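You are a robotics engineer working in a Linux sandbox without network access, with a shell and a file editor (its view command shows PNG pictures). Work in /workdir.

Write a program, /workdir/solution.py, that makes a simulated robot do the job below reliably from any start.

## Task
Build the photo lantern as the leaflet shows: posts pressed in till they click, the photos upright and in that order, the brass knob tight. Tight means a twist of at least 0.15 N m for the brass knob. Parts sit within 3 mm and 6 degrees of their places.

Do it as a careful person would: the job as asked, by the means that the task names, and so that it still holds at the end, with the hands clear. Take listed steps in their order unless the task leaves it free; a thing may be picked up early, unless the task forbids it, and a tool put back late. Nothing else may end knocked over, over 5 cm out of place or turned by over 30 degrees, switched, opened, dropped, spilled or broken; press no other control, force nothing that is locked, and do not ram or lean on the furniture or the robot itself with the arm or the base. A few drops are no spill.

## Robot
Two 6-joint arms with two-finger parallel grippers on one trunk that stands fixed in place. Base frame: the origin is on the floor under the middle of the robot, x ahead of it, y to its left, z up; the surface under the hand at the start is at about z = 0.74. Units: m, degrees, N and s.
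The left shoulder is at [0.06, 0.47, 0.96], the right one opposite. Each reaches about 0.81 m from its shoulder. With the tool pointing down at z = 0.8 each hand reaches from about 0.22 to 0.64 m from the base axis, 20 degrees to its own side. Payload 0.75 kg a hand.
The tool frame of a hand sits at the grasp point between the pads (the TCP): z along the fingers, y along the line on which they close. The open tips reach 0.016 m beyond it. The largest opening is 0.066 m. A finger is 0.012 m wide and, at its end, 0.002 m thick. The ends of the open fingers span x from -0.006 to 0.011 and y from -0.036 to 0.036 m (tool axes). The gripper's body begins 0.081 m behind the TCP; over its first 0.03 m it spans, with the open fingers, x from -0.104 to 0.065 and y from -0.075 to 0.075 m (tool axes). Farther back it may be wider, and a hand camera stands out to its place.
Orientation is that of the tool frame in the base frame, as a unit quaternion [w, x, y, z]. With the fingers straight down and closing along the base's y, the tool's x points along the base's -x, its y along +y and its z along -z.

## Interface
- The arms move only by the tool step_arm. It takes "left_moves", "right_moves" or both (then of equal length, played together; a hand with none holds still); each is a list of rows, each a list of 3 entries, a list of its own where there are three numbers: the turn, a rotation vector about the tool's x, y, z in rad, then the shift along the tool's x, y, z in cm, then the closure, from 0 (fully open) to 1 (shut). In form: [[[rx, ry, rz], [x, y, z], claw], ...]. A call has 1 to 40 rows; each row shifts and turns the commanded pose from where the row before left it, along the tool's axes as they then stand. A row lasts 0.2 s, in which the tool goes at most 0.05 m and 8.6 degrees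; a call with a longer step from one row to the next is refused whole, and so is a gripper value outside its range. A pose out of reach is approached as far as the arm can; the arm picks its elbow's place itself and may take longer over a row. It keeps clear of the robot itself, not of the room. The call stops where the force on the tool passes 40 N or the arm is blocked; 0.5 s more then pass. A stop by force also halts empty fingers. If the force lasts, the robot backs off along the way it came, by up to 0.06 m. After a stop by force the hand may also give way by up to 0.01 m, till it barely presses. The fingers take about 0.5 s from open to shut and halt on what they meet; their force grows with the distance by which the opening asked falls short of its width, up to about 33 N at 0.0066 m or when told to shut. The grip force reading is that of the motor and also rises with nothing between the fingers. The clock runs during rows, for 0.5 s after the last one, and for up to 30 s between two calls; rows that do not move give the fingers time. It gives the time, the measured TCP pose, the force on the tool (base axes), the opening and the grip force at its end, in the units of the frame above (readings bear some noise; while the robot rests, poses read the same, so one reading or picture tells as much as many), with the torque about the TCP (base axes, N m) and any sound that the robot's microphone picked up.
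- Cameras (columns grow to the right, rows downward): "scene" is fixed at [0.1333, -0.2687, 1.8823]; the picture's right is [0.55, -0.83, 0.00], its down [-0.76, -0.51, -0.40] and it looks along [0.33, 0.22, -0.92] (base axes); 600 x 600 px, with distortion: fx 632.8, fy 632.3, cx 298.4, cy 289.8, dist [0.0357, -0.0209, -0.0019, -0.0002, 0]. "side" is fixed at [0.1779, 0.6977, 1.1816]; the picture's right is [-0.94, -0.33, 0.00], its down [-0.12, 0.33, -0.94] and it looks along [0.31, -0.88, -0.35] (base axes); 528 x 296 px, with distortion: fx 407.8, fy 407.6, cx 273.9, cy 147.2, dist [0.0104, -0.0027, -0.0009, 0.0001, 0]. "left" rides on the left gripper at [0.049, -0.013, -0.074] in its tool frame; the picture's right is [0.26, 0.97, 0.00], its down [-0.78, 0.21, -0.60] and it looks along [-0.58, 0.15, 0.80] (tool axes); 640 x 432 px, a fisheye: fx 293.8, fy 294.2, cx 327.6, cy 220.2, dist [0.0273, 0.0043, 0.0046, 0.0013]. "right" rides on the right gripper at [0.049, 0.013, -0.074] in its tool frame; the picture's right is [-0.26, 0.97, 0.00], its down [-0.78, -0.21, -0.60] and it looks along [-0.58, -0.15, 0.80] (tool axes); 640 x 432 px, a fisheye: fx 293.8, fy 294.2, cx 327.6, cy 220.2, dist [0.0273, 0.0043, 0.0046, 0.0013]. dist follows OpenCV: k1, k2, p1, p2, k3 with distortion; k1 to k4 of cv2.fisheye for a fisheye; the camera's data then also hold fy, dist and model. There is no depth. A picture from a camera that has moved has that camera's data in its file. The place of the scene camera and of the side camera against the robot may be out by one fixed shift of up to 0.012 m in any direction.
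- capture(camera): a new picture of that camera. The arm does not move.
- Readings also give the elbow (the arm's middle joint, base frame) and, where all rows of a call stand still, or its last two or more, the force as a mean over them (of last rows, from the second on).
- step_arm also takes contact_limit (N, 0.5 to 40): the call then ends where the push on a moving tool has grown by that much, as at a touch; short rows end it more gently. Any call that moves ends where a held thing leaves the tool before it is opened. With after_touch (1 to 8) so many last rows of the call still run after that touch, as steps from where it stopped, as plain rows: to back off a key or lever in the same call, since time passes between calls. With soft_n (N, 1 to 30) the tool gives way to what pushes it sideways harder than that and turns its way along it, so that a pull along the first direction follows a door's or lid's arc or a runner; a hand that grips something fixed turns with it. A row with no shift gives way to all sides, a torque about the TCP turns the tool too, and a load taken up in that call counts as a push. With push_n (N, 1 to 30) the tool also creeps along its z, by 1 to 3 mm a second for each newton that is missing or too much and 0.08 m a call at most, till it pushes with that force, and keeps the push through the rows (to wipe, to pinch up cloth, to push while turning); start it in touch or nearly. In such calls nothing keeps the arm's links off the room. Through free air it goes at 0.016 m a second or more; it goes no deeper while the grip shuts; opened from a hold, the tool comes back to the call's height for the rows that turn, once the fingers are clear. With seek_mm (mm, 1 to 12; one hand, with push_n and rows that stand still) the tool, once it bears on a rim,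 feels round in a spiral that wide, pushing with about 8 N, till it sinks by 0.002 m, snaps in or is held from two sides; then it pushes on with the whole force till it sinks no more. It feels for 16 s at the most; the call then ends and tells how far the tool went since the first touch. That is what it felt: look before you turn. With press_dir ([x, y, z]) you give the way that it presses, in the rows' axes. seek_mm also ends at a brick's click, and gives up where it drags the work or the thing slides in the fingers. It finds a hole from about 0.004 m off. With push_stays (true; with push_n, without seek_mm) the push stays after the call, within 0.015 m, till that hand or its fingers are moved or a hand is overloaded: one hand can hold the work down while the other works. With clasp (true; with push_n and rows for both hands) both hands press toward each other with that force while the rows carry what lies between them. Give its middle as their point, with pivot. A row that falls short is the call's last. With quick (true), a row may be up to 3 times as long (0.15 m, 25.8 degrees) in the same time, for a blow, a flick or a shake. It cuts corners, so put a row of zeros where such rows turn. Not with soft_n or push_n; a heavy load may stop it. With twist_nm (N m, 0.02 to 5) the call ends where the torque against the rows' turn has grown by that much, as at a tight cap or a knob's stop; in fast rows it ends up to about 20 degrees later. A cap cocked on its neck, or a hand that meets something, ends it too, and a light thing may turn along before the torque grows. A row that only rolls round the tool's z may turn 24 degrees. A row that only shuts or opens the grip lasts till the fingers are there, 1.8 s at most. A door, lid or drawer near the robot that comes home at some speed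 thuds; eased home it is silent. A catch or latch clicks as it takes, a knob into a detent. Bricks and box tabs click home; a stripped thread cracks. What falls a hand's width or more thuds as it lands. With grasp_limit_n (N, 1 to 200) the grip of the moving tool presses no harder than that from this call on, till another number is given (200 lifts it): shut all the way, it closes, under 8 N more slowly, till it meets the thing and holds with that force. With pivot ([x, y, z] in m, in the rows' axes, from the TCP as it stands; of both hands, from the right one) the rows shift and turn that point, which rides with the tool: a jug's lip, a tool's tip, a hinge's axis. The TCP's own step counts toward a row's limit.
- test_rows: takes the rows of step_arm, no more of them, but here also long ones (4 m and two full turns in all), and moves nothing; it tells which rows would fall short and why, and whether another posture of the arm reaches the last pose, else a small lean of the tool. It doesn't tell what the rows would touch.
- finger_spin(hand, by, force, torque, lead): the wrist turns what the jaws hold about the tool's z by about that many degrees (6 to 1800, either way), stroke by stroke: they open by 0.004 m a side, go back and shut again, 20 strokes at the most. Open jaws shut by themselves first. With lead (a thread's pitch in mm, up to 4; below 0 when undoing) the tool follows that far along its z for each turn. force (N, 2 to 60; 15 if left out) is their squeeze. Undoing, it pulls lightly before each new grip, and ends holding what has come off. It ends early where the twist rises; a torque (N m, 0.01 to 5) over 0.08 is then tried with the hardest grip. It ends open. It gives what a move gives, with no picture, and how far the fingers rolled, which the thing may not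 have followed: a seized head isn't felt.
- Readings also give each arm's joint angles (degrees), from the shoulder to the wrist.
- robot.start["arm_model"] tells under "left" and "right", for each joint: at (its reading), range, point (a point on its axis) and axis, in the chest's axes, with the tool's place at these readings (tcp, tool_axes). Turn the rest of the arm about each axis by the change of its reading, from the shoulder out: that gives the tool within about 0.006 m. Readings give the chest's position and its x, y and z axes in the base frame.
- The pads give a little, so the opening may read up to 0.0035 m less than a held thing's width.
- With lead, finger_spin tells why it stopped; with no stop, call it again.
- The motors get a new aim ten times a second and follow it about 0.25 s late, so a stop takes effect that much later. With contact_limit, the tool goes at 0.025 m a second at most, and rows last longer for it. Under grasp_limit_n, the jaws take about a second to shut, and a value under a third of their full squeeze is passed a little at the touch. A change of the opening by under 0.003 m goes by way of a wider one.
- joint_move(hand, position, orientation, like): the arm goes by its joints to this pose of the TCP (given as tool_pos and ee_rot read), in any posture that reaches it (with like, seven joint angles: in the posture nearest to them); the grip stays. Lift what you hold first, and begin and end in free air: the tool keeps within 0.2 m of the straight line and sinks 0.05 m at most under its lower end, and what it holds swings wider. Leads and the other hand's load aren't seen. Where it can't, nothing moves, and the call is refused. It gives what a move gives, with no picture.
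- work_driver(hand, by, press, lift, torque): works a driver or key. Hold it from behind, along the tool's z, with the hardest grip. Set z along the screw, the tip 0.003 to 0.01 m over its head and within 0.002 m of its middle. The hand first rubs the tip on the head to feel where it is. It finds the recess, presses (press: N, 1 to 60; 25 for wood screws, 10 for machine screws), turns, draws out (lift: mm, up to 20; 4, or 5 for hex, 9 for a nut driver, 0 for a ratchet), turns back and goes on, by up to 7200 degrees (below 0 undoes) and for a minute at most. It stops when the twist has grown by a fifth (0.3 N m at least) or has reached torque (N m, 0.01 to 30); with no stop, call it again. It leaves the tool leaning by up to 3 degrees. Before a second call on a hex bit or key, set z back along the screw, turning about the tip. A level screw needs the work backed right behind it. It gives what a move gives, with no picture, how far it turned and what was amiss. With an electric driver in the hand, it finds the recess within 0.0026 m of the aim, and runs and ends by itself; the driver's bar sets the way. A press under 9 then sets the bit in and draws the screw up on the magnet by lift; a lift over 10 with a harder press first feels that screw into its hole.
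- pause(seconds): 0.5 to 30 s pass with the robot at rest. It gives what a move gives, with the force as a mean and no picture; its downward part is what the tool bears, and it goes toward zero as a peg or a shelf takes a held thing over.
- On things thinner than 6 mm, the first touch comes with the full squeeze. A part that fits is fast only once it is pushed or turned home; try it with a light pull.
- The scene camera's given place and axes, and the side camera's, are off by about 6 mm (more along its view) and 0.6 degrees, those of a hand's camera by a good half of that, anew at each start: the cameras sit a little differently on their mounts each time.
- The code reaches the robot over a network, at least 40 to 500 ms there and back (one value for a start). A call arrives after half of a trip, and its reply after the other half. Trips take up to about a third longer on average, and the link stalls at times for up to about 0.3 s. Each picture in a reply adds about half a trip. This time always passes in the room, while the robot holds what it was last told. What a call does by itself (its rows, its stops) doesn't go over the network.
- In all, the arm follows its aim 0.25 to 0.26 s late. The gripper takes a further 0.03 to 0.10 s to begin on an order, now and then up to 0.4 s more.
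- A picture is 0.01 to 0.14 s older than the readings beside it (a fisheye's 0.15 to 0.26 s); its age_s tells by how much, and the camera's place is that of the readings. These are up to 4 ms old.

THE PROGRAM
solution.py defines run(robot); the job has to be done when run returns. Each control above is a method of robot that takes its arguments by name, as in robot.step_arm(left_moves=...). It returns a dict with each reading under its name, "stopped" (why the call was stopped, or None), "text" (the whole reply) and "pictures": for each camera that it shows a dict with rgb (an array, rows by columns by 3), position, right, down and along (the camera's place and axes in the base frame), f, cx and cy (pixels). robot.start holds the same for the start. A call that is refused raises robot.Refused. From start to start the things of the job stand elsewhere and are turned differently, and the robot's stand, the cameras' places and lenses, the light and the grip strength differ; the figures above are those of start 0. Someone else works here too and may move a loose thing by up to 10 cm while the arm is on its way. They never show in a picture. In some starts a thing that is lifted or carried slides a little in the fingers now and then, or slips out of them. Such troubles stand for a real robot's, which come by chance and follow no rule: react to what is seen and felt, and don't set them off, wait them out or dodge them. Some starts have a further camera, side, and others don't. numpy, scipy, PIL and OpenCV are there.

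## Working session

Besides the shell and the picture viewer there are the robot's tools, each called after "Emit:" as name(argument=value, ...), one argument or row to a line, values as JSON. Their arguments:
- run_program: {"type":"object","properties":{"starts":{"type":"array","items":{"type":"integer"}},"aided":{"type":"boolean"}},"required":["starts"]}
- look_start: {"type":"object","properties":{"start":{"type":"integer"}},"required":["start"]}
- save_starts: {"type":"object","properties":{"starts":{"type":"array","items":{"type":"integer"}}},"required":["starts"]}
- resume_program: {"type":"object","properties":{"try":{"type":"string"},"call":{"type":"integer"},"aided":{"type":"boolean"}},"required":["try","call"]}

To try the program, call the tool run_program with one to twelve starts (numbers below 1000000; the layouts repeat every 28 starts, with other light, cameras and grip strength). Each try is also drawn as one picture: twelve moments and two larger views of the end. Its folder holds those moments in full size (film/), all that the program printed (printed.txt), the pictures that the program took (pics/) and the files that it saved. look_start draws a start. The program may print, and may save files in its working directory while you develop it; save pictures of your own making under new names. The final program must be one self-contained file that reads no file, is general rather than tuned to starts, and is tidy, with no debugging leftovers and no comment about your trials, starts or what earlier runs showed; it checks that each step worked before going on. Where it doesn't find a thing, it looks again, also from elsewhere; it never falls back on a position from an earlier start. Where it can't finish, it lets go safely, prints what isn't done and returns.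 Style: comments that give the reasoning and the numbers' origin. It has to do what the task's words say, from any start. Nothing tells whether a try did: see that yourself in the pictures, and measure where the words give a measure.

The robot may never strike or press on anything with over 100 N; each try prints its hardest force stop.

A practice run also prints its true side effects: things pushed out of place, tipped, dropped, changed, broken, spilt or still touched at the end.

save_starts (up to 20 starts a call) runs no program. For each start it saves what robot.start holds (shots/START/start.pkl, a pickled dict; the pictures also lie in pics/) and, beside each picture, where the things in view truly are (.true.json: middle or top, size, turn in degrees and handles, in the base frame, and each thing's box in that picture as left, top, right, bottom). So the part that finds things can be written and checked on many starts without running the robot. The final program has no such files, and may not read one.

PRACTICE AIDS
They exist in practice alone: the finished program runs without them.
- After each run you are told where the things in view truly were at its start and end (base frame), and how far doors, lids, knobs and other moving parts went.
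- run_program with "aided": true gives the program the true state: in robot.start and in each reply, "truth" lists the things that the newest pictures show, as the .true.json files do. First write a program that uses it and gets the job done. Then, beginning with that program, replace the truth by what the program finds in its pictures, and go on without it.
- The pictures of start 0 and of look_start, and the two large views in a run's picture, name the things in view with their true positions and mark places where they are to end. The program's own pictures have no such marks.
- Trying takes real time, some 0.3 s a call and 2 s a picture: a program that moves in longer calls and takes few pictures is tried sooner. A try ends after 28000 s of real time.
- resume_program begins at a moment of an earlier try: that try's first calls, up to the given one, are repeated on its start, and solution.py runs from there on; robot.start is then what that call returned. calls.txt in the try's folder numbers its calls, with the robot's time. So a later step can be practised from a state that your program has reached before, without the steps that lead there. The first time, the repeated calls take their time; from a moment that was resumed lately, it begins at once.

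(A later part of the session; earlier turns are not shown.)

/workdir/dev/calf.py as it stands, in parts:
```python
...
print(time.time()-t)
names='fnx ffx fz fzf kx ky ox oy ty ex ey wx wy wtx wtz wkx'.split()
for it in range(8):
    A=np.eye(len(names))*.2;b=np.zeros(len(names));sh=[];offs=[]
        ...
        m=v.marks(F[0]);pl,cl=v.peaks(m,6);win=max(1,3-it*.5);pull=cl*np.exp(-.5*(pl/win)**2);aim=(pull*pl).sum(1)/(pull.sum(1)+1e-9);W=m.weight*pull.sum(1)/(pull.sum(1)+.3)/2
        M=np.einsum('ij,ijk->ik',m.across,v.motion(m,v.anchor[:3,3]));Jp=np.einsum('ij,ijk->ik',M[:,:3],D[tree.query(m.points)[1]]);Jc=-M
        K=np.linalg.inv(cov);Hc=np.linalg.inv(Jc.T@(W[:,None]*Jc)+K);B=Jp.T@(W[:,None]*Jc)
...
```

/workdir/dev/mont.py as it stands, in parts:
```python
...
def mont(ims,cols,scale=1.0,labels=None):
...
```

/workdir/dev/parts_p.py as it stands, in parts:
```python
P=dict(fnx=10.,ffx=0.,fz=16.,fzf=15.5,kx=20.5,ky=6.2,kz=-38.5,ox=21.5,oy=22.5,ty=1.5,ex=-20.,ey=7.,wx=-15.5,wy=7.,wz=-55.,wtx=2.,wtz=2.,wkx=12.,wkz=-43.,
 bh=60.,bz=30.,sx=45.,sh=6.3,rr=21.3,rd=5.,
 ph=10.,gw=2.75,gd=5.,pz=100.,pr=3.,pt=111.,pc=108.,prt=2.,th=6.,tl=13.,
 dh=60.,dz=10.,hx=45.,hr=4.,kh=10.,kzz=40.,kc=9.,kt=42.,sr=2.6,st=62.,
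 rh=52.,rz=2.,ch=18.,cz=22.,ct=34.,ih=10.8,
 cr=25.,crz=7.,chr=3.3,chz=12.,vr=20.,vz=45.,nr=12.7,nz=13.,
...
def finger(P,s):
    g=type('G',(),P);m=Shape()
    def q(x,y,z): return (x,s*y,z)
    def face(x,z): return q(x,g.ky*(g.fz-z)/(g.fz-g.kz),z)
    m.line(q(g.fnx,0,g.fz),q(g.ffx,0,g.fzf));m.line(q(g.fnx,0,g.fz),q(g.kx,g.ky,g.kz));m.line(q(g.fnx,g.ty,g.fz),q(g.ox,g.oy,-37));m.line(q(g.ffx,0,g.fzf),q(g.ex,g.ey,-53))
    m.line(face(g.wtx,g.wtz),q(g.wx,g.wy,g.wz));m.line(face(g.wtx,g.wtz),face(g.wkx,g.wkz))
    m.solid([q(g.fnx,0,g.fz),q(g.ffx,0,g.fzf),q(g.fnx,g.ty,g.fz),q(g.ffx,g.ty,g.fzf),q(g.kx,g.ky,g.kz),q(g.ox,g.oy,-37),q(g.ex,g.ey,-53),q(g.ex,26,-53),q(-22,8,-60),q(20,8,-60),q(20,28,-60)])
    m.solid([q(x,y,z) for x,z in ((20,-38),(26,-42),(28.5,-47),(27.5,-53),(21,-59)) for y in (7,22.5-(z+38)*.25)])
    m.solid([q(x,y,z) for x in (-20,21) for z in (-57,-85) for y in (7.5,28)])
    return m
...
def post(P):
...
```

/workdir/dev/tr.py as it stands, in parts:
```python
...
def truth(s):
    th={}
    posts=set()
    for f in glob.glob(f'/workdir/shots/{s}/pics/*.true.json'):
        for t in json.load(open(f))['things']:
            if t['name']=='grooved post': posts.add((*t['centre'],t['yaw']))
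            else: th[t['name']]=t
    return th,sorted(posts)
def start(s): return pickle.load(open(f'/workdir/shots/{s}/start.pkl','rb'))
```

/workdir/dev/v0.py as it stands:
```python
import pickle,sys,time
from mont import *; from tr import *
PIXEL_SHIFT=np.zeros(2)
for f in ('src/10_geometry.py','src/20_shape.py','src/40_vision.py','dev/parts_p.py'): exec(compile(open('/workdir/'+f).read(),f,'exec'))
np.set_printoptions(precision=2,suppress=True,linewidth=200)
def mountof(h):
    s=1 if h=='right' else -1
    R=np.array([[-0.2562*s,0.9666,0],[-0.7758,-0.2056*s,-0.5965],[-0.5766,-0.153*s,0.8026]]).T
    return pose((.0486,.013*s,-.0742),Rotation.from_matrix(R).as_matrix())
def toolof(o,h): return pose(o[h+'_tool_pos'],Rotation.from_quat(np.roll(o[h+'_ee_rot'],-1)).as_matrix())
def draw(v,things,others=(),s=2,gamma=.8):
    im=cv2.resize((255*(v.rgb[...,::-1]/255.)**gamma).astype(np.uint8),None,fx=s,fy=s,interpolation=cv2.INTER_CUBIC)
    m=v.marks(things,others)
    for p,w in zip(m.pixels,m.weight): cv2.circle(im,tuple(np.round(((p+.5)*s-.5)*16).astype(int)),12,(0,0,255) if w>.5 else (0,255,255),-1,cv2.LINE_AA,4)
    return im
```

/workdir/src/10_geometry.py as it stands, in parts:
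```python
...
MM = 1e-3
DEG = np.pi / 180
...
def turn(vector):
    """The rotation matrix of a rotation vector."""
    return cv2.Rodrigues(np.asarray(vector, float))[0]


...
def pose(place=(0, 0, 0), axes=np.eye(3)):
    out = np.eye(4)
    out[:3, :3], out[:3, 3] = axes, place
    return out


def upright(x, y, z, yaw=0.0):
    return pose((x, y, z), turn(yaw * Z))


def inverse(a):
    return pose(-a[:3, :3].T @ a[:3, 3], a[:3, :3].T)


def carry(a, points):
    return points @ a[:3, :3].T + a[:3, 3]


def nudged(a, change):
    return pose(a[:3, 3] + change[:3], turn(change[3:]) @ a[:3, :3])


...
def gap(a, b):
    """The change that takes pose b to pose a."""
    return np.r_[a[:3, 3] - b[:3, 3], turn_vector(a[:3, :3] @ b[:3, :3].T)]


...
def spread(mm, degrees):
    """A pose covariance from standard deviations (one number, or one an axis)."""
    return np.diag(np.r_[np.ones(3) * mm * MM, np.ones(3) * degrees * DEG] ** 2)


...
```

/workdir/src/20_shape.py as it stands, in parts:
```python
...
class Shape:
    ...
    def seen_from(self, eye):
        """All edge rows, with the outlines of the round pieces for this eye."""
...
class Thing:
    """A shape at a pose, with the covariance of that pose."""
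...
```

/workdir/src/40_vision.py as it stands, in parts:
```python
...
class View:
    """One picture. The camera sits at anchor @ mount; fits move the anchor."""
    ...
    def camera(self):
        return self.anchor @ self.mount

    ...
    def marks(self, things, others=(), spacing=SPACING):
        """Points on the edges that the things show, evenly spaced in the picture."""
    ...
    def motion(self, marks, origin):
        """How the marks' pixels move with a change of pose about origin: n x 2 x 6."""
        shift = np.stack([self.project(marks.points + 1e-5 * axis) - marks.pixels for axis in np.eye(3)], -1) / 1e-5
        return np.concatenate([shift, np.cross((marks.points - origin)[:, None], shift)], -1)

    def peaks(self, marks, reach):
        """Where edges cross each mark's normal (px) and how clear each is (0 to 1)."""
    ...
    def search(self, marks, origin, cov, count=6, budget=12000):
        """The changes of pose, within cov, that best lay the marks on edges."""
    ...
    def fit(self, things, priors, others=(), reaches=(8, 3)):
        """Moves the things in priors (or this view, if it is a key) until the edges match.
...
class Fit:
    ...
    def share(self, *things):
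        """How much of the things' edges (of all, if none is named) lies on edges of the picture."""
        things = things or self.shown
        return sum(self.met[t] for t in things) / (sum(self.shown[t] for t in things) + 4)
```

View /workdir/tmp/a.png

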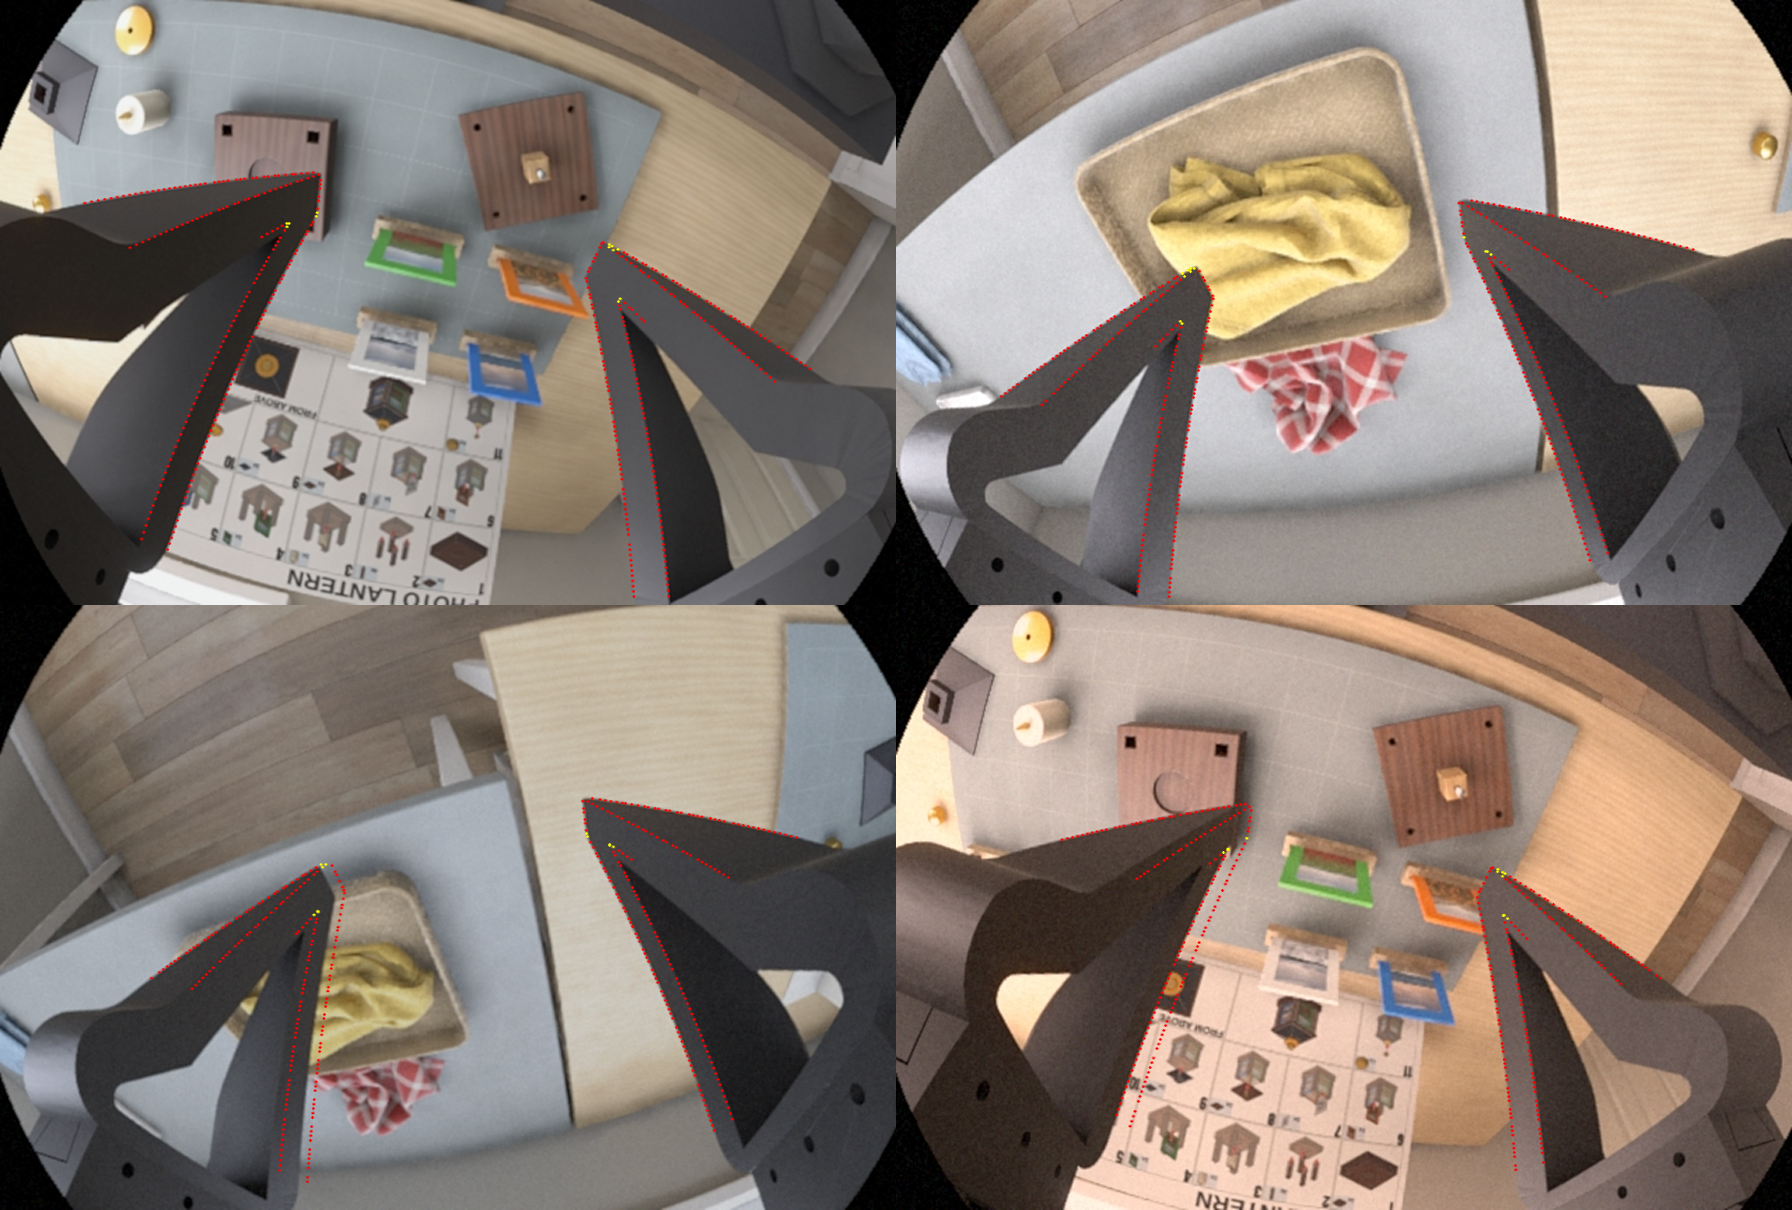

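```bash
cd /workdir; cat >> dev/parts_p.py <<'E'
P.update({'fnx': 8.96, 'ffx': -1.09, 'fz': 16.17, 'fzf': 16.19, 'kx': 19.19, 'ky': 6.1, 'ox': 19.59, 'oy': 24.47, 'ty': 1.54, 'ex': -25.26, 'ey': 6.49, 'wx': -16.08, 'wy': 6.76, 'wtx': 3.58, 'wtz': 1.88, 'wkx': 12.3})
E
sed -i 's/;m.line(face(g.wtx,g.wtz),face(g.wkx,g.wkz))//' dev/parts_p.py
sed -i "s/ wtz wkx'/'/; s/range(8)/range(4,7)/" dev/calf.py; python3 dev/calf.py &
cat > dev/loc.py <<'E'
from v0 import *
def fingers(P,w,at=np.eye(4),margin=-.3*MM): return [Thing('f',finger(P,s),at@pose((0,s*w/2,0)),margin=margin) for s in (-1,1)]
def calib(pic,h,w):
    v=View(pic,np.eye(4),mountof(h));th=fingers(P,w);best=None
    for ch in v.search(v.marks(th),np.zeros(3),spread(3.5,.01),6):
        v.anchor=nudged(np.eye(4),-ch);f=v.fit(th,{v:(np.eye(4),spread(3.3,.25))},reaches=(8,4))
        if best is None or f.share()>best[0]: best=f.share(),v.anchor
    return best[1]@mountof(h)
FN=dict(base=base,deck=deck,roof=roof,cowl=cowl,knob=knob,votive=votive,board=board,post=post,photo=photo)
def world(s):
    th,posts=truth(s);out=[]
    if 'lantern project board' not in th:
        t=th['spring photo'];a=(t['yaw']+90)*DEG;c=np.array(t['centre'])-turn(a*Z)@[.022,.15,0];th['x board']=dict(centre=c,yaw=t['yaw'])
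    for n,t in th.items():
        k=n.split()[-1]
        if k not in FN: continue
        at=upright(*t['centre'][:2],.749 if k=='board' else t['foot_top_z'][0],(t['yaw']+90)*DEG)
        if k=='photo': at=at@pose((-.0026,0,0),turn(Y*3*DEG))
        out.append(Thing(k,FN[k](P),at))
    for p in posts: out.append(Thing('post',post(P),upright(p[0],p[1],.763,(p[3]+90)*DEG)))
    return out
if __name__=='__main__':
  res=[]
  for run,s in (('005_start35',35),('003_start0',0)):
    log,shots=pickle.load(open(f'runs/{run}/rec.pkl','rb'));d=start(s);W=world(s)
    M={h:calib(d['pictures'][h],h,.066) for h in ('left','right')}
    for i,(c,p,o,t) in enumerate(shots):
        if c not in M: continue
        if s==35 and i==28: W=W[:-1]
        T=toolof(o,c);v=View(p,T,M[c]);cov=spread(6,3);best=None;t0=time.time()
        for ch in v.search(v.marks(W,fingers(P,o[c+'_width'],T,1*MM)),T[:3,3],cov,6,40000):
            v.anchor=nudged(T,-ch)
            for r in (10,5): f=v.fit(W,{v:(T,cov)},fingers(P,o[c+'_width'],v.anchor,1*MM),reaches=(r,))
            if best is None or f.share()>best[0]: best=f.share(),v.anchor
        v.anchor=best[1];v._maps={};g=gap(v.anchor,T)
        print(s,i,c[0],np.array(o[c+'_joint angles'])[[0,1,3,4,5,6]].round(),'%.2f'%best[0],(g[:3]/MM).round(1),(g[3:]/DEG).round(1),'tool',(T[:3,:3].T@g[3:]/DEG).round(1),'%.1fs'%(time.time()-t0),flush=True)
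        res.append((s,i,c,p,o,M[c],v.anchor,best[0]))
  pickle.dump(res,open('tmp/loc.pkl','wb'))
E
python3 dev/loc.py | tr -s ' '; wait
```

```text
35 1 r [33. 11. 92. -0. 78. 33.] 0.49 [-1.4 5.4 0.1] [ 1.4 -2.4 -1.3] tool [-1.4 -2.4 1.3] 1.5s
35 2 r [46. 35. 60. -0. 86. 6.] 0.52 [-2.7 7.5 0.2] [ 1.8 -2. -1.3] tool [-0.1 -2.7 1.3] 1.5s
35 3 r [ 52. 65. 13. -0. 103. -36.] 0.42 [-2. 10.9 1.1] [ 2. -1.8 -1.2] tool [ 1.7 -2.1 1.2] 1.4s
35 4 r [54. 56. 40. -0. 86. 5.] 0.48 [-4.2 7.3 -1. ] [ 2.1 -1.6 -1.3] tool [-0.2 -2.7 1.3] 1.4s
35 5 r [54. 54. 52. -0. 75. 5.] 0.46 [-3.7 7.8 0.3] [ 2.2 -1.8 -1.3] tool [-0.1 -2.8 1.3] 1.3s
35 6 r [53. 53. 52. 0. 76. 49.] 0.46 [-3.6 7.6 0.2] [ 1.9 -1.9 -1.3] tool [-1.8 -2. 1.3] 1.4s
35 7 r [ 53. 52. 52. -0. 76. -42.] 0.45 [-4.1 7.8 0.2] [ 2.1 -1.8 -1.1] tool [ 2. -1.9 1.1] 1.4s
35 8 r [ 51. 42. 60. -0. 78. -43.] 0.45 [-4. 7.8 0.3] [ 2.1 -1.8 -1.3] tool [ 2. -2. 1.3] 1.3s
35 9 r [ 46. 22. 102. -0. 56. -3.] 0.46 [-2.9 8.1 1. ] [ 1.7 -1.9 -1.4] tool [ 0.3 -2.6 1.4] 1.5s
35 10 r [ 28. 8. 128. 0. 44. 28.] 0.52 [-0.5 4.8 0.3] [ 1.3 -2.4 -1.2] tool [-1.3 -2.4 1.2] 1.3s
35 11 r [ 28. 9. 128. 0. 44. 98.] 0.56 [0.2 4.1 0.3] [ 1.4 -2. -1.2] tool [-2.4 0.6 1.2] 1.1s
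35 12 r [ 43. 7. 123. -0. 51. 42.] 0.53 [-1.7 7.5 0.8] [ 1.5 -1.9 -1.4] tool [-1.4 -1.9 1.4] 1.3s
35 13 r [ 52. 18. 122. 0. 40. 12.] 0.45 [-3.4 8.8 0.8] [ 2.3 -1.6 -1.2] tool [-0.7 -2.7 1.2] 1.3s
35 14 r [ 42. 6. 124. 0. 51. 43.] 0.54 [-1.3 7.6 1.2] [ 1.4 -1.9 -1.3] tool [-1.5 -1.8 1.3] 1.3s
35 15 r [11. 25. 96. 0. 59. 12.] 0.57 [ 1.4 1.2 -0.7] [ 0.8 -1.9 -1.2] tool [-0.8 -1.9 1.2] 1.1s
35 16 r [ 13. 28. 108. -4. 35. 15.] 0.59 [-0.3 2.3 3.7] [ 0.2 -2.7 -1.2] tool [-0. -2.7 1.2] 1.0s
35 17 r [21. 26. 80. 0. 74. 22.] 0.55 [-1.1 3. -0.9] [ 0.9 -2.7 -1.3] tool [-1. -2.7 1.3] 1.2s
35 18 r [26. 43. 54. -0. 83. 26.] 0.51 [-1.5 3.8 -1. ] [ 1.1 -2.5 -1.3] tool [-1.1 -2.5 1.3] 1.3s
35 19 r [ 29. 47. 46. -0. 87. -31.] 0.52 [-2.2 4. -1. ] [ 1.5 -2.3 -1.4] tool [ 1.2 -2.5 1.4] 1.4s
35 20 r [28. 46. 46. 0. 87. 69.] 0.51 [-1.4 4.4 -1. ] [ 0.8 -2.3 -1.4] tool [-2.1 -1.3 1.4] 1.2s
35 21 r [ 47. 32. 74. -27. 56. 59.] 0.55 [-5.4 8.6 1.9] [ 2.3 -1.8 -0.2] tool [-1.9 -1.8 1.3] 1.3s
35 22 r [ 47. 31. 75. -27. 55. 59.] 0.54 [-5.1 8.8 1.9] [ 2.4 -1.8 -0.1] tool [-2. -1.8 1.3] 1.4s
35 23 r [ 47. 31. 75. -26. 55. 58.] 0.55 [-5.4 8.7 2.1] [ 2.4 -1.8 -0.1] tool [-2. -1.8 1.3] 1.4s
35 24 r [ 47. 31. 75. -27. 55. 58.] 0.54 [-5.6 8.7 2. ] [ 2.4 -1.8 -0.1] tool [-2. -1.8 1.3] 1.4s
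35 25 r [ 47. 31. 75. -27. 55. 58.] 0.55 [-5.3 8.9 1.8] [ 2.3 -1.8 -0.2] tool [-1.9 -1.8 1.3] 1.4s
35 26 r [ 46. 39. 78. -30. 46. 64.] 0.58 [-5.9 8.8 2.3] [ 2.5 -1.5 0.1] tool [-2.2 -1.5 1.2] 1.4s
35 27 r [ 42. 47. 66. -27. 48. 57.] 0.59 [-5.3 8.3 3.1] [ 2.5 -1.7 0. ] tool [-2.2 -1.7 1.2] 1.3s
35 28 r [ 42. 47. 66. -28. 48. 57.] 0.59 [-6.6 9.3 6.4] [ 3.3 -0.9 0.4] tool [-3.1 -0.9 1.3] 1.3s
35 29 r [ 42. 42. 62. -24. 56. 52.] 0.59 [-4.9 7.4 7.9] [ 3.2 -1. 0.2] tool [-2.9 -1. 1.4] 1.1s
35 30 r [48. 31. 82. -2. 38. 5.] 0.42 [-5. 7.5 5.6] [ 2.4 -1.5 -1.1] tool [ 0. -2.7 1.2] 1.3s
35 31 l [ 36. 5. 100. 0. 76. 36.] 0.36 [-3.1 2.3 2.4] [-1.9 2.5 1.9] tool [ 1.9 2.5 -1.9] 1.5s
35 32 l [ 38. 13. 117. 0. 51. 38.] 0.42 [-0.9 4.3 1.9] [-1.6 2.4 3.3] tool [ 1.6 2.5 -3.3] 1.3s
35 33 l [ 38. 13. 117. -0. 51. -42.] 0.36 [-0.8 3.2 2.5] [-1.4 2.8 3.2] tool [ 3.1 -0.9 -3.2] 1.4s
35 34 l [38. 21. 93. 0. 67. -1.] 0.37 [0.3 4.1 2. ] [-2. 3.2 2.5] tool [ 3.6 1.2 -2.4] 1.5s
35 35 l [ 39. 31. 78. 0. 71. -51.] 0.46 [0.8 4.3 2.4] [-1.8 3.3 2.2] tool [ 3.3 -1.9 -2.2] 1.4s
35 36 l [ 30. 35. 72. 0. 74. -60.] 0.36 [-0.3 3.8 -0.9] [-2.8 3.1 2.2] tool [ 3.1 -2.8 -2.2] 1.5s
35 37 l [ 48. 31. 65. 0. 83. -12.] 0.38 [1.3 5.6 2.8] [-1.6 3.5 1.5] tool [ 3.8 0.4 -1.5] 1.5s
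35 38 l [ 50. 14. 108. 11. 28. -18.] 0.40 [4.2 7.6 2.1] [-1.3 3.3 2.8] tool [ 1.6 0.6 -4.2] 1.4s
35 39 r [48. 30. 82. -2. 38. 4.] 0.42 [-4.8 7.6 5.8] [ 2.4 -1.5 -1. ] tool [-0. -2.8 1.2] 1.2s
35 40 l [ 49. 22. 113. 89. 8. -97.] 0.40 [8.4 7. 4.6] [-2.1 2.9 2.7] tool [ 0.6 -0.4 -4.4] 1.5s
35 41 r [48. 30. 82. -2. 38. 4.] 0.40 [-5. 7.3 5.5] [ 2.3 -1.6 -1.1] tool [ 0.1 -2.8 1.2] 1.2s
35 42 l [ 50. 37. 94. 58. 8. -65.] 0.47 [8.8 7.9 3.4] [-1.8 3.2 2.6] tool [ 0.8 0. -4.5] 1.3s
35 43 r [48. 30. 82. -2. 38. 4.] 0.34 [-579.4362564086914
0.71 0.63 0.22 [-0.04  0.56  0.13 -0.09  0.   -0.04] [2.77 2.06 3.76 0.17 0.17 0.19]
0.71 0.63 0.22 [-0.01  0.56 -0.03 -0.09  0.   -0.03] [2.77 2.06 3.77 0.17 0.17 0.19]
0.71 0.63 0.21 [-0.    0.56 -0.06 -0.09  0.   -0.04] [2.77 2.06 3.76 0.17 0.17 0.19]
{'fnx': 9.01, 'ffx': -1.03, 'fz': 15.96, 'fzf': 16.0, 'kx': 19.21, 'ky': 6.08, 'ox': 19.61, 'oy': 24.35, 'ty': 1.53, 'ex': -25.15, 'ey': 6.46, 'wx': -15.98, 'wy': 6.75, 'wtx': 3.71}
[-0.09  1.01  0.16 -0.06  0.04 -0.08] [ 0.09  0.11 -0.27 -0.11 -0.03  0.01] [6.83 5.97 8.22 0.49 0.48 0.48]
.1 7.8 5.6] [ 2.3 -1.6 -1.2] tool [ 0.2 -2.7 1.2] 1.3s
35 44 l [ 48. 9. 122. 94. 10. -102.] 0.39 [10.3 6.6 6.5] [-2.1 3.1 2.3] tool [ 0.6 -0.2 -4.4] 1.3s
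35 45 r [48. 30. 82. -2. 38. 4.] 0.42 [-4.8 7.1 5.7] [ 2.4 -1.5 -1.1] tool [-0. -2.7 1.2] 1.3s
0 0 l [ 44. 35. 43. -10. 86. 33.] 0.39 [9.7 2.6 1.8] [ 3.6 0.8 -0.1] tool [-3.2 1.4 1.2] 1.5s
0 1 l [ 40. 49. 17. -11. 95. 30.] 0.39 [ 2.7 6.5 -21. ] [5.7 4.1 0.4] tool [-4.9 4.8 1.5] 1.6s
0 2 l [ 38. 54. 15. -11. 93. 30.] 0.40 [-2.5 -1.3 14.6] [5.2 1.3 1.6] tool [-5.3 1.9 0.3] 1.2s
0 3 l [ 38. 55. 13. -11. 93. 30.] 0.41 [-2.8 -1.6 12.7] [5.5 1.6 1.7] tool [-5.6 2.2 0.4] 1.2s
0 4 l [ 38. 56. 13. -12. 93. 30.] 0.40 [ 8.7 4.2 -2.2] [3.3 2.9 1.2] tool [-3.2 3.2 0.1] 1.3s
0 5 l [ 38. 56. 13. -12. 93. 30.] 0.39 [ 8.5 4.3 -1.9] [3.4 2.9 1.2] tool [-3.3 3.2 0.1] 1.4s
0 6 l [ 38. 57. 12. -12. 92. 30.] 0.41 [ 7.6 4.8 -4.6] [3.7 3.1 0.9] tool [-3.4 3.4 0.4] 1.3s
0 7 l [ 38. 57. 12. -11. 93. 29.] 0.40 [ 9. 4.4 -1.4] [3.3 3. 1.1] tool [-3.1 3.3 0.1] 1.3s
0 8 l [ 38. 56. 15. -11. 91. 28.] 0.38 [-6.6 4.3 2.2] [6.4 2.3 0.7] tool [-5.9 3.2 1.4] 1.2s
0 9 l [51. 26. 90. 0. 62. 51.] 0.44 [ 3.7 3.5 -0.8] [ 3.5 -1. -1.9] tool [-3.4 -1. 2. ] 1.4s
0 10 l [46. 37. 82. -8. 56. 50.] 0.40 [ 2.9 2.3 -0. ] [ 3.5 -1. -1.8] tool [-3.2 -1. 2.3] 1.3s
0 11 r [23. 13. 84. -1. 83. 24.] 0.50 [-2.8 1.2 -0.1] [ 1.6 -1.5 1.6] tool [-1.6 -1.5 -1.6] 1.3s
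0 12 r [ 26. 63. 14. -0. 103. 25.] 0.52 [ 5.3 5.6 12. ] [ 2.4 -3.1 2. ] tool [-2.4 -3.1 -1.9] 1.3s
0 13 r [28. 45. 67. -5. 62. 30.] 0.60 [-11.1 -3.1 -9.6] [0.3 1. 1.4] tool [-0.5 1. -1.3] 1.2s
0 14 r [ 30. 42. 80. -15. 42. 40.] 0.56 [-1.4 1.7 1.3] [ 0.9 -0.4 1.2] tool [-1.3 -0.4 -0.8] 1.2s
0 15 r [ 49. 28. 102. -12. 44. 57.] 0.52 [-2. 4.1 0.3] [ 1.3 -0.4 1.1] tool [-1.5 -0.4 -0.9] 1.3s
0 16 r [ 38. 17. 116. 0. 47. 37.] 0.52 [-0.5 4.5 0.3] [ 1.3 -1.1 1.1] tool [-1.3 -1.1 -1.1] 1.3s
0 17 r [ 17. 14. 128. -5. 29. 22.] 0.51 [0.6 2.3 1.8] [ 0.4 -1.1 0.8] tool [-0.5 -1.1 -0.7] 1.2s
0 18 r [ 5. 30. 94. -0. 45. 6.] 0.54 [ 1.7 -0.4 -0.7] [ 1.1 -0.3 1.3] tool [-1.4 -0.3 -1.1] 1.1s
```

```bash
cd /workdir; cat >> dev/parts_p.py <<'E'
P.update({'fnx': 9.01, 'ffx': -1.03, 'fz': 15.96, 'fzf': 16.0, 'kx': 19.21, 'ky': 6.08, 'ox': 19.61, 'oy': 24.35, 'ty': 1.53, 'ex': -25.15, 'ey': 6.46, 'wx': -15.98, 'wy': 6.75, 'wtx': 3.71})
E
cat > dev/ba.py <<'E'
from loc import *
import v0
res=[r for r in pickle.load(open('tmp/loc.pkl','rb')) if (r[0]==35 and r[1] not in(22,23,24,28,41,43,45)) or (r[0]==0 and r[1]>=9)]
Ws={s:world(s) for s in (35,0)}
views=[(View(p,A,M),s,i,o[c+'_width']) for s,i,c,p,o,M,A,sc in res]
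held=Thing('post',post(P),upright(.449,-.030,.885-.049,44*DEG));Ws[35].append(held)
def vis(s,i): return Ws[s] if s==0 else Ws[s][:-1] if i<28 else Ws[s][:-2] if i<30 else Ws[s][:-2]+[held]
# held post first
for v,s,i,w in views:
    if s==35 and i==39:
        T=held.pose;best=None;F=fingers(P,w,v.anchor,.5*MM)
        for ch in v.search(v.marks([held],F),T[:3,3],spread(4,4),8,40000):
            held.pose=nudged(T,ch);f=v.fit([held],{held:(T,spread(4,4))},F,(8,5,3))
            if best is None or f.share()>best[0]: best=f.share(),held.pose
        held.pose=best[1];print('held',best[0],gap(held.pose,T)/[MM,MM,MM,DEG,DEG,DEG])
names='bh bz sx sh rr ph gw gd pz pr pt prt th tl dh dz hx hr kh kzz kc kt sr st rh rz ch cz ct ih cr crz chr chz vr vz nr nz rkx rky rkw rkl rkz stw stl stz s1 s2 y1 y2 pw ptk pih pi1 mx my'.split()
allt=Ws[35]+Ws[0];T0={t:t.pose for t in allt};nP=len(names)+2
for it in range(9):
    S0={k:f(P) for k,f in FN.items()};S1=[{k:f({**P,n:P[n]+.003}) for k,f in FN.items()} for n in names]
    for t in allt: t.shape=S0[t.name]
    N=nP+6*len(allt);A=np.zeros((N,N));b=np.zeros(N);A[:nP,:nP]=np.eye(nP)*.5
    for j,t in enumerate(allt):
        cov=spread(.001,.001) if t.name=='board' else spread(5,5) if t is held else spread([2,2,.05],[2,3,2]) if t.name=='photo' else spread([2,2,.1],[.5,.5,2]) if t.name=='post' else spread([2,2,.02 if t.pose[2,3]>.745 else .5],[.01,.01,2])
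        sl=slice(nP+6*j,nP+6*j+6);A[sl,sl]=np.linalg.inv(cov);b[sl]=-A[sl,sl]@gap(t.pose,T0[t])
    rs=[];sh=[]
    for v,s,i,w in views:
        W_=vis(s,i);F=fingers(P,w,v.anchor,1*MM);cov=spread(20,10)
        f=v.fit(W_,{v:(v.anchor,cov)},F,reaches=(4,));sh.append(f.share())
        m=v.marks(W_,F);pl,cl=v.peaks(m,6);win=max(.8,3-it*.4);pull=cl*np.exp(-.5*(pl/win)**2);aim=(pull*pl).sum(1)/(pull.sum(1)+1e-9);W=m.weight**2*pull.sum(1)/(pull.sum(1)+.3)/2
        M=np.einsum('ij,ijk->ik',m.across,v.motion(m,v.anchor[:3,3]));Jc=-M;Jp=np.zeros((len(W),N));Jp[:,nP-2:nP]=m.across
        for k,t in enumerate(W_):
            own=np.flatnonzero(m.owner==k)
            if not len(own): continue
            j=allt.index(t);Jp[own,nP+6*j:nP+6*j+3]=M[own,:3];Jp[own,nP+6*j+3:nP+6*j+6]=np.cross(m.points[own]-t.pose[:3,3],M[own,:3])
            eye=carry(inverse(t.pose),v.camera[:3,3]);e0=t.shape.seen_from(eye)[:,:3];idx=cKDTree(e0).query(carry(inverse(t.pose),m.points[own]))[1]
            for a,S in enumerate(S1):
                e=S[t.name].seen_from(eye)[:,:3]
                if e.shape==e0.shape: Jp[own,a]=(((e-e0)[idx]/.003@t.pose[:3,:3].T)*M[own,:3]).sum(1)
        Hc=np.linalg.inv(Jc.T@(W[:,None]*Jc)+np.linalg.inv(cov));B=Jp.T@(W[:,None]*Jc)
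        A+=Jp.T@(W[:,None]*Jp)-B@Hc@B.T;b+=Jp.T@(W*aim)-B@Hc@(Jc.T@(W*aim));rs.append(np.sqrt((W*aim**2).sum()/W.sum()))
    d=np.linalg.solve(A,b)*1.3;sd=np.sqrt(np.diag(np.linalg.inv(A)))
    for n,x in zip(names+['px','py'],d): P[n]+=x
    for v,*_ in views: v.centre=v.centre+d[nP-2:nP]
    for j,t in enumerate(allt): t.pose=nudged(t.pose,d[nP+6*j:nP+6*j+6])
    print(it,np.mean(sh).round(3),np.mean(rs).round(2),flush=True)
print(' '.join('%s=%.2f(%.2f)'%(n,P[n],e) for n,e in zip(names+['px','py'],sd)))
for t in allt: print(t.name,gap(t.pose,T0[t])/[MM,MM,MM,DEG,DEG,DEG])
pickle.dump((P,[(s,i,v.anchor) for v,s,i,w in views]),open('tmp/ba.pkl','wb'))
cv2.imwrite('tmp/a.png',mont([draw(v,vis(s,i),fingers(P,w,v.anchor,1*MM),s=1.5) for v,s,i,w in views if (s,i) in ((35,13),(35,18),(35,32),(35,42),(0,15),(35,39))],2))
E
time python3 dev/ba.py | tr -s ' '
```

```text
held 0.5391167426837885 [ 3.25 6.39 1.12 7.29 -4.97 0.59]
0 0.485 0.86
1 0.555 0.63
2 0.569 0.53
3 0.586 0.47
4 0.593 0.42
5 0.599 0.37
6 0.609 0.33
7 0.618 0.31
8 0.62 0.31
bh=59.73(0.03) bz=29.62(0.05) sx=44.99(0.04) sh=5.84(0.03) rr=20.84(0.04) ph=9.81(0.01) gw=2.57(0.01) gd=4.33(0.07) pz=101.69(0.08) pr=2.89(0.05) pt=110.85(0.11) prt=1.83(0.10) th=5.47(0.18) tl=13.00(1.41) dh=59.94(0.05) dz=9.44(0.12) hx=45.04(0.08) hr=3.49(0.08) kh=9.99(0.09) kzz=41.44(0.87) kc=10.08(0.36) kt=41.66(0.88) sr=2.83(0.11) st=60.37(0.36) rh=51.96(0.06) rz=2.98(0.12) ch=19.04(0.04) cz=22.11(0.13) ct=34.00(0.10) ih=10.47(0.06) cr=25.79(0.06) crz=7.73(0.15) chr=3.21(0.13) chz=11.87(0.29) vr=19.69(0.06) vz=47.26(0.12) nr=12.32(0.10) nz=14.66(0.28) rkx=135.25(0.06) rky=-214.89(0.14) rkw=15.94(0.04) rkl=109.97(0.13) rkz=13.57(0.07) stw=9.68(0.09) stl=45.75(1.41) stz=13.23(0.11) s1=19.65(0.11) s2=139.04(0.13) y1=150.00(0.11) y2=274.86(0.19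) pw=38.83(0.06) ptk=1.98(0.03) pih=26.37(0.05) pi1=87.50(0.07) mx=174.26(0.04) my=349.43(0.06) px=-1.25(0.22) py=-0.08(0.18)
base [ 0.28 0. 0. 0. 0. -0.19]
votive [0.66 0.15 0.01 0. 0. 0. ]
photo [ 5.75 0.21 -0.01 0.04 -5.87 -0. ]
photo [ 5.7 -0.06 -0. -0.1 -5.9 -0.03]
photo [ 2.79 -0.56 -0.03 -0.26 -4.1 -0.2 ]
photo [ 5.69 0.15 -0. -0.05 -5.92 0.07]
deck [ 0.25 0. 0. 0. -0. -0.16]
roof [ 0.28 0.28 0. 0. 0. -0.2 ]
cowl [ 0.43 0.25 0. -0. -0. 0. ]
knob [ 0.71 0.2 1.48 0. -0. 0. ]
board [-0. -0. -0. 0. -0. 0.]
post [ 0.2 0.22 0.06 -0.1 0.02 0.35]
post [ 0.11 0.13 0.07 -0.13 0.07 0.08]
post [ 0.18 0.25 0.02 -0.04 0.05 0.12]
post [ 0.15 0.16 0.03 -0.06 0.01 0.05]
post [ 0.97 0.35 -1.63 0.33 -0.82 -0.36]
base [0.28 0.1 0. 0. 0. 0.3 ]
votive [ 0.74 0.25 0.23 -0. -0. -0. ]
photo [ 3.08 -0.63 -0.01 -0.67 -4.38 -1.56]
photo [ 0.67 -1.81 -0. -0.97 -2.88 -0.18]
photo [ 0.9 -2.07 -0. -0.93 -3.25 0.53]
photo [ 1.96 -0.31 -0. -0.22 -3.51 2.19]
deck [ 0.36 0.21 0. -0. -0. -0.59]
roof [ 0.28 0.29 -0. -0. 0. -0.02]
cowl [ 0.44 0.18 0. 0. -0. 0. ]
knob [1.14 0.13 0. 0. 0. 0. ]
board [-0. 0. -0. 0. 0. 0.]
post [ 0.4 0.18 0.02 -0.09 0.02 0.42]
post [ 0.27 0.16 0.01 -0.08 0.1 -0.13]
post [ 0.24 0.36 0.03 -0.05 0.14 1. ]
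post [ 0.15 0.11 0.01 -0.17 0.12 -0.07]
real	1m9.055s
user	1m50.380s
sys	0m0.377s
```

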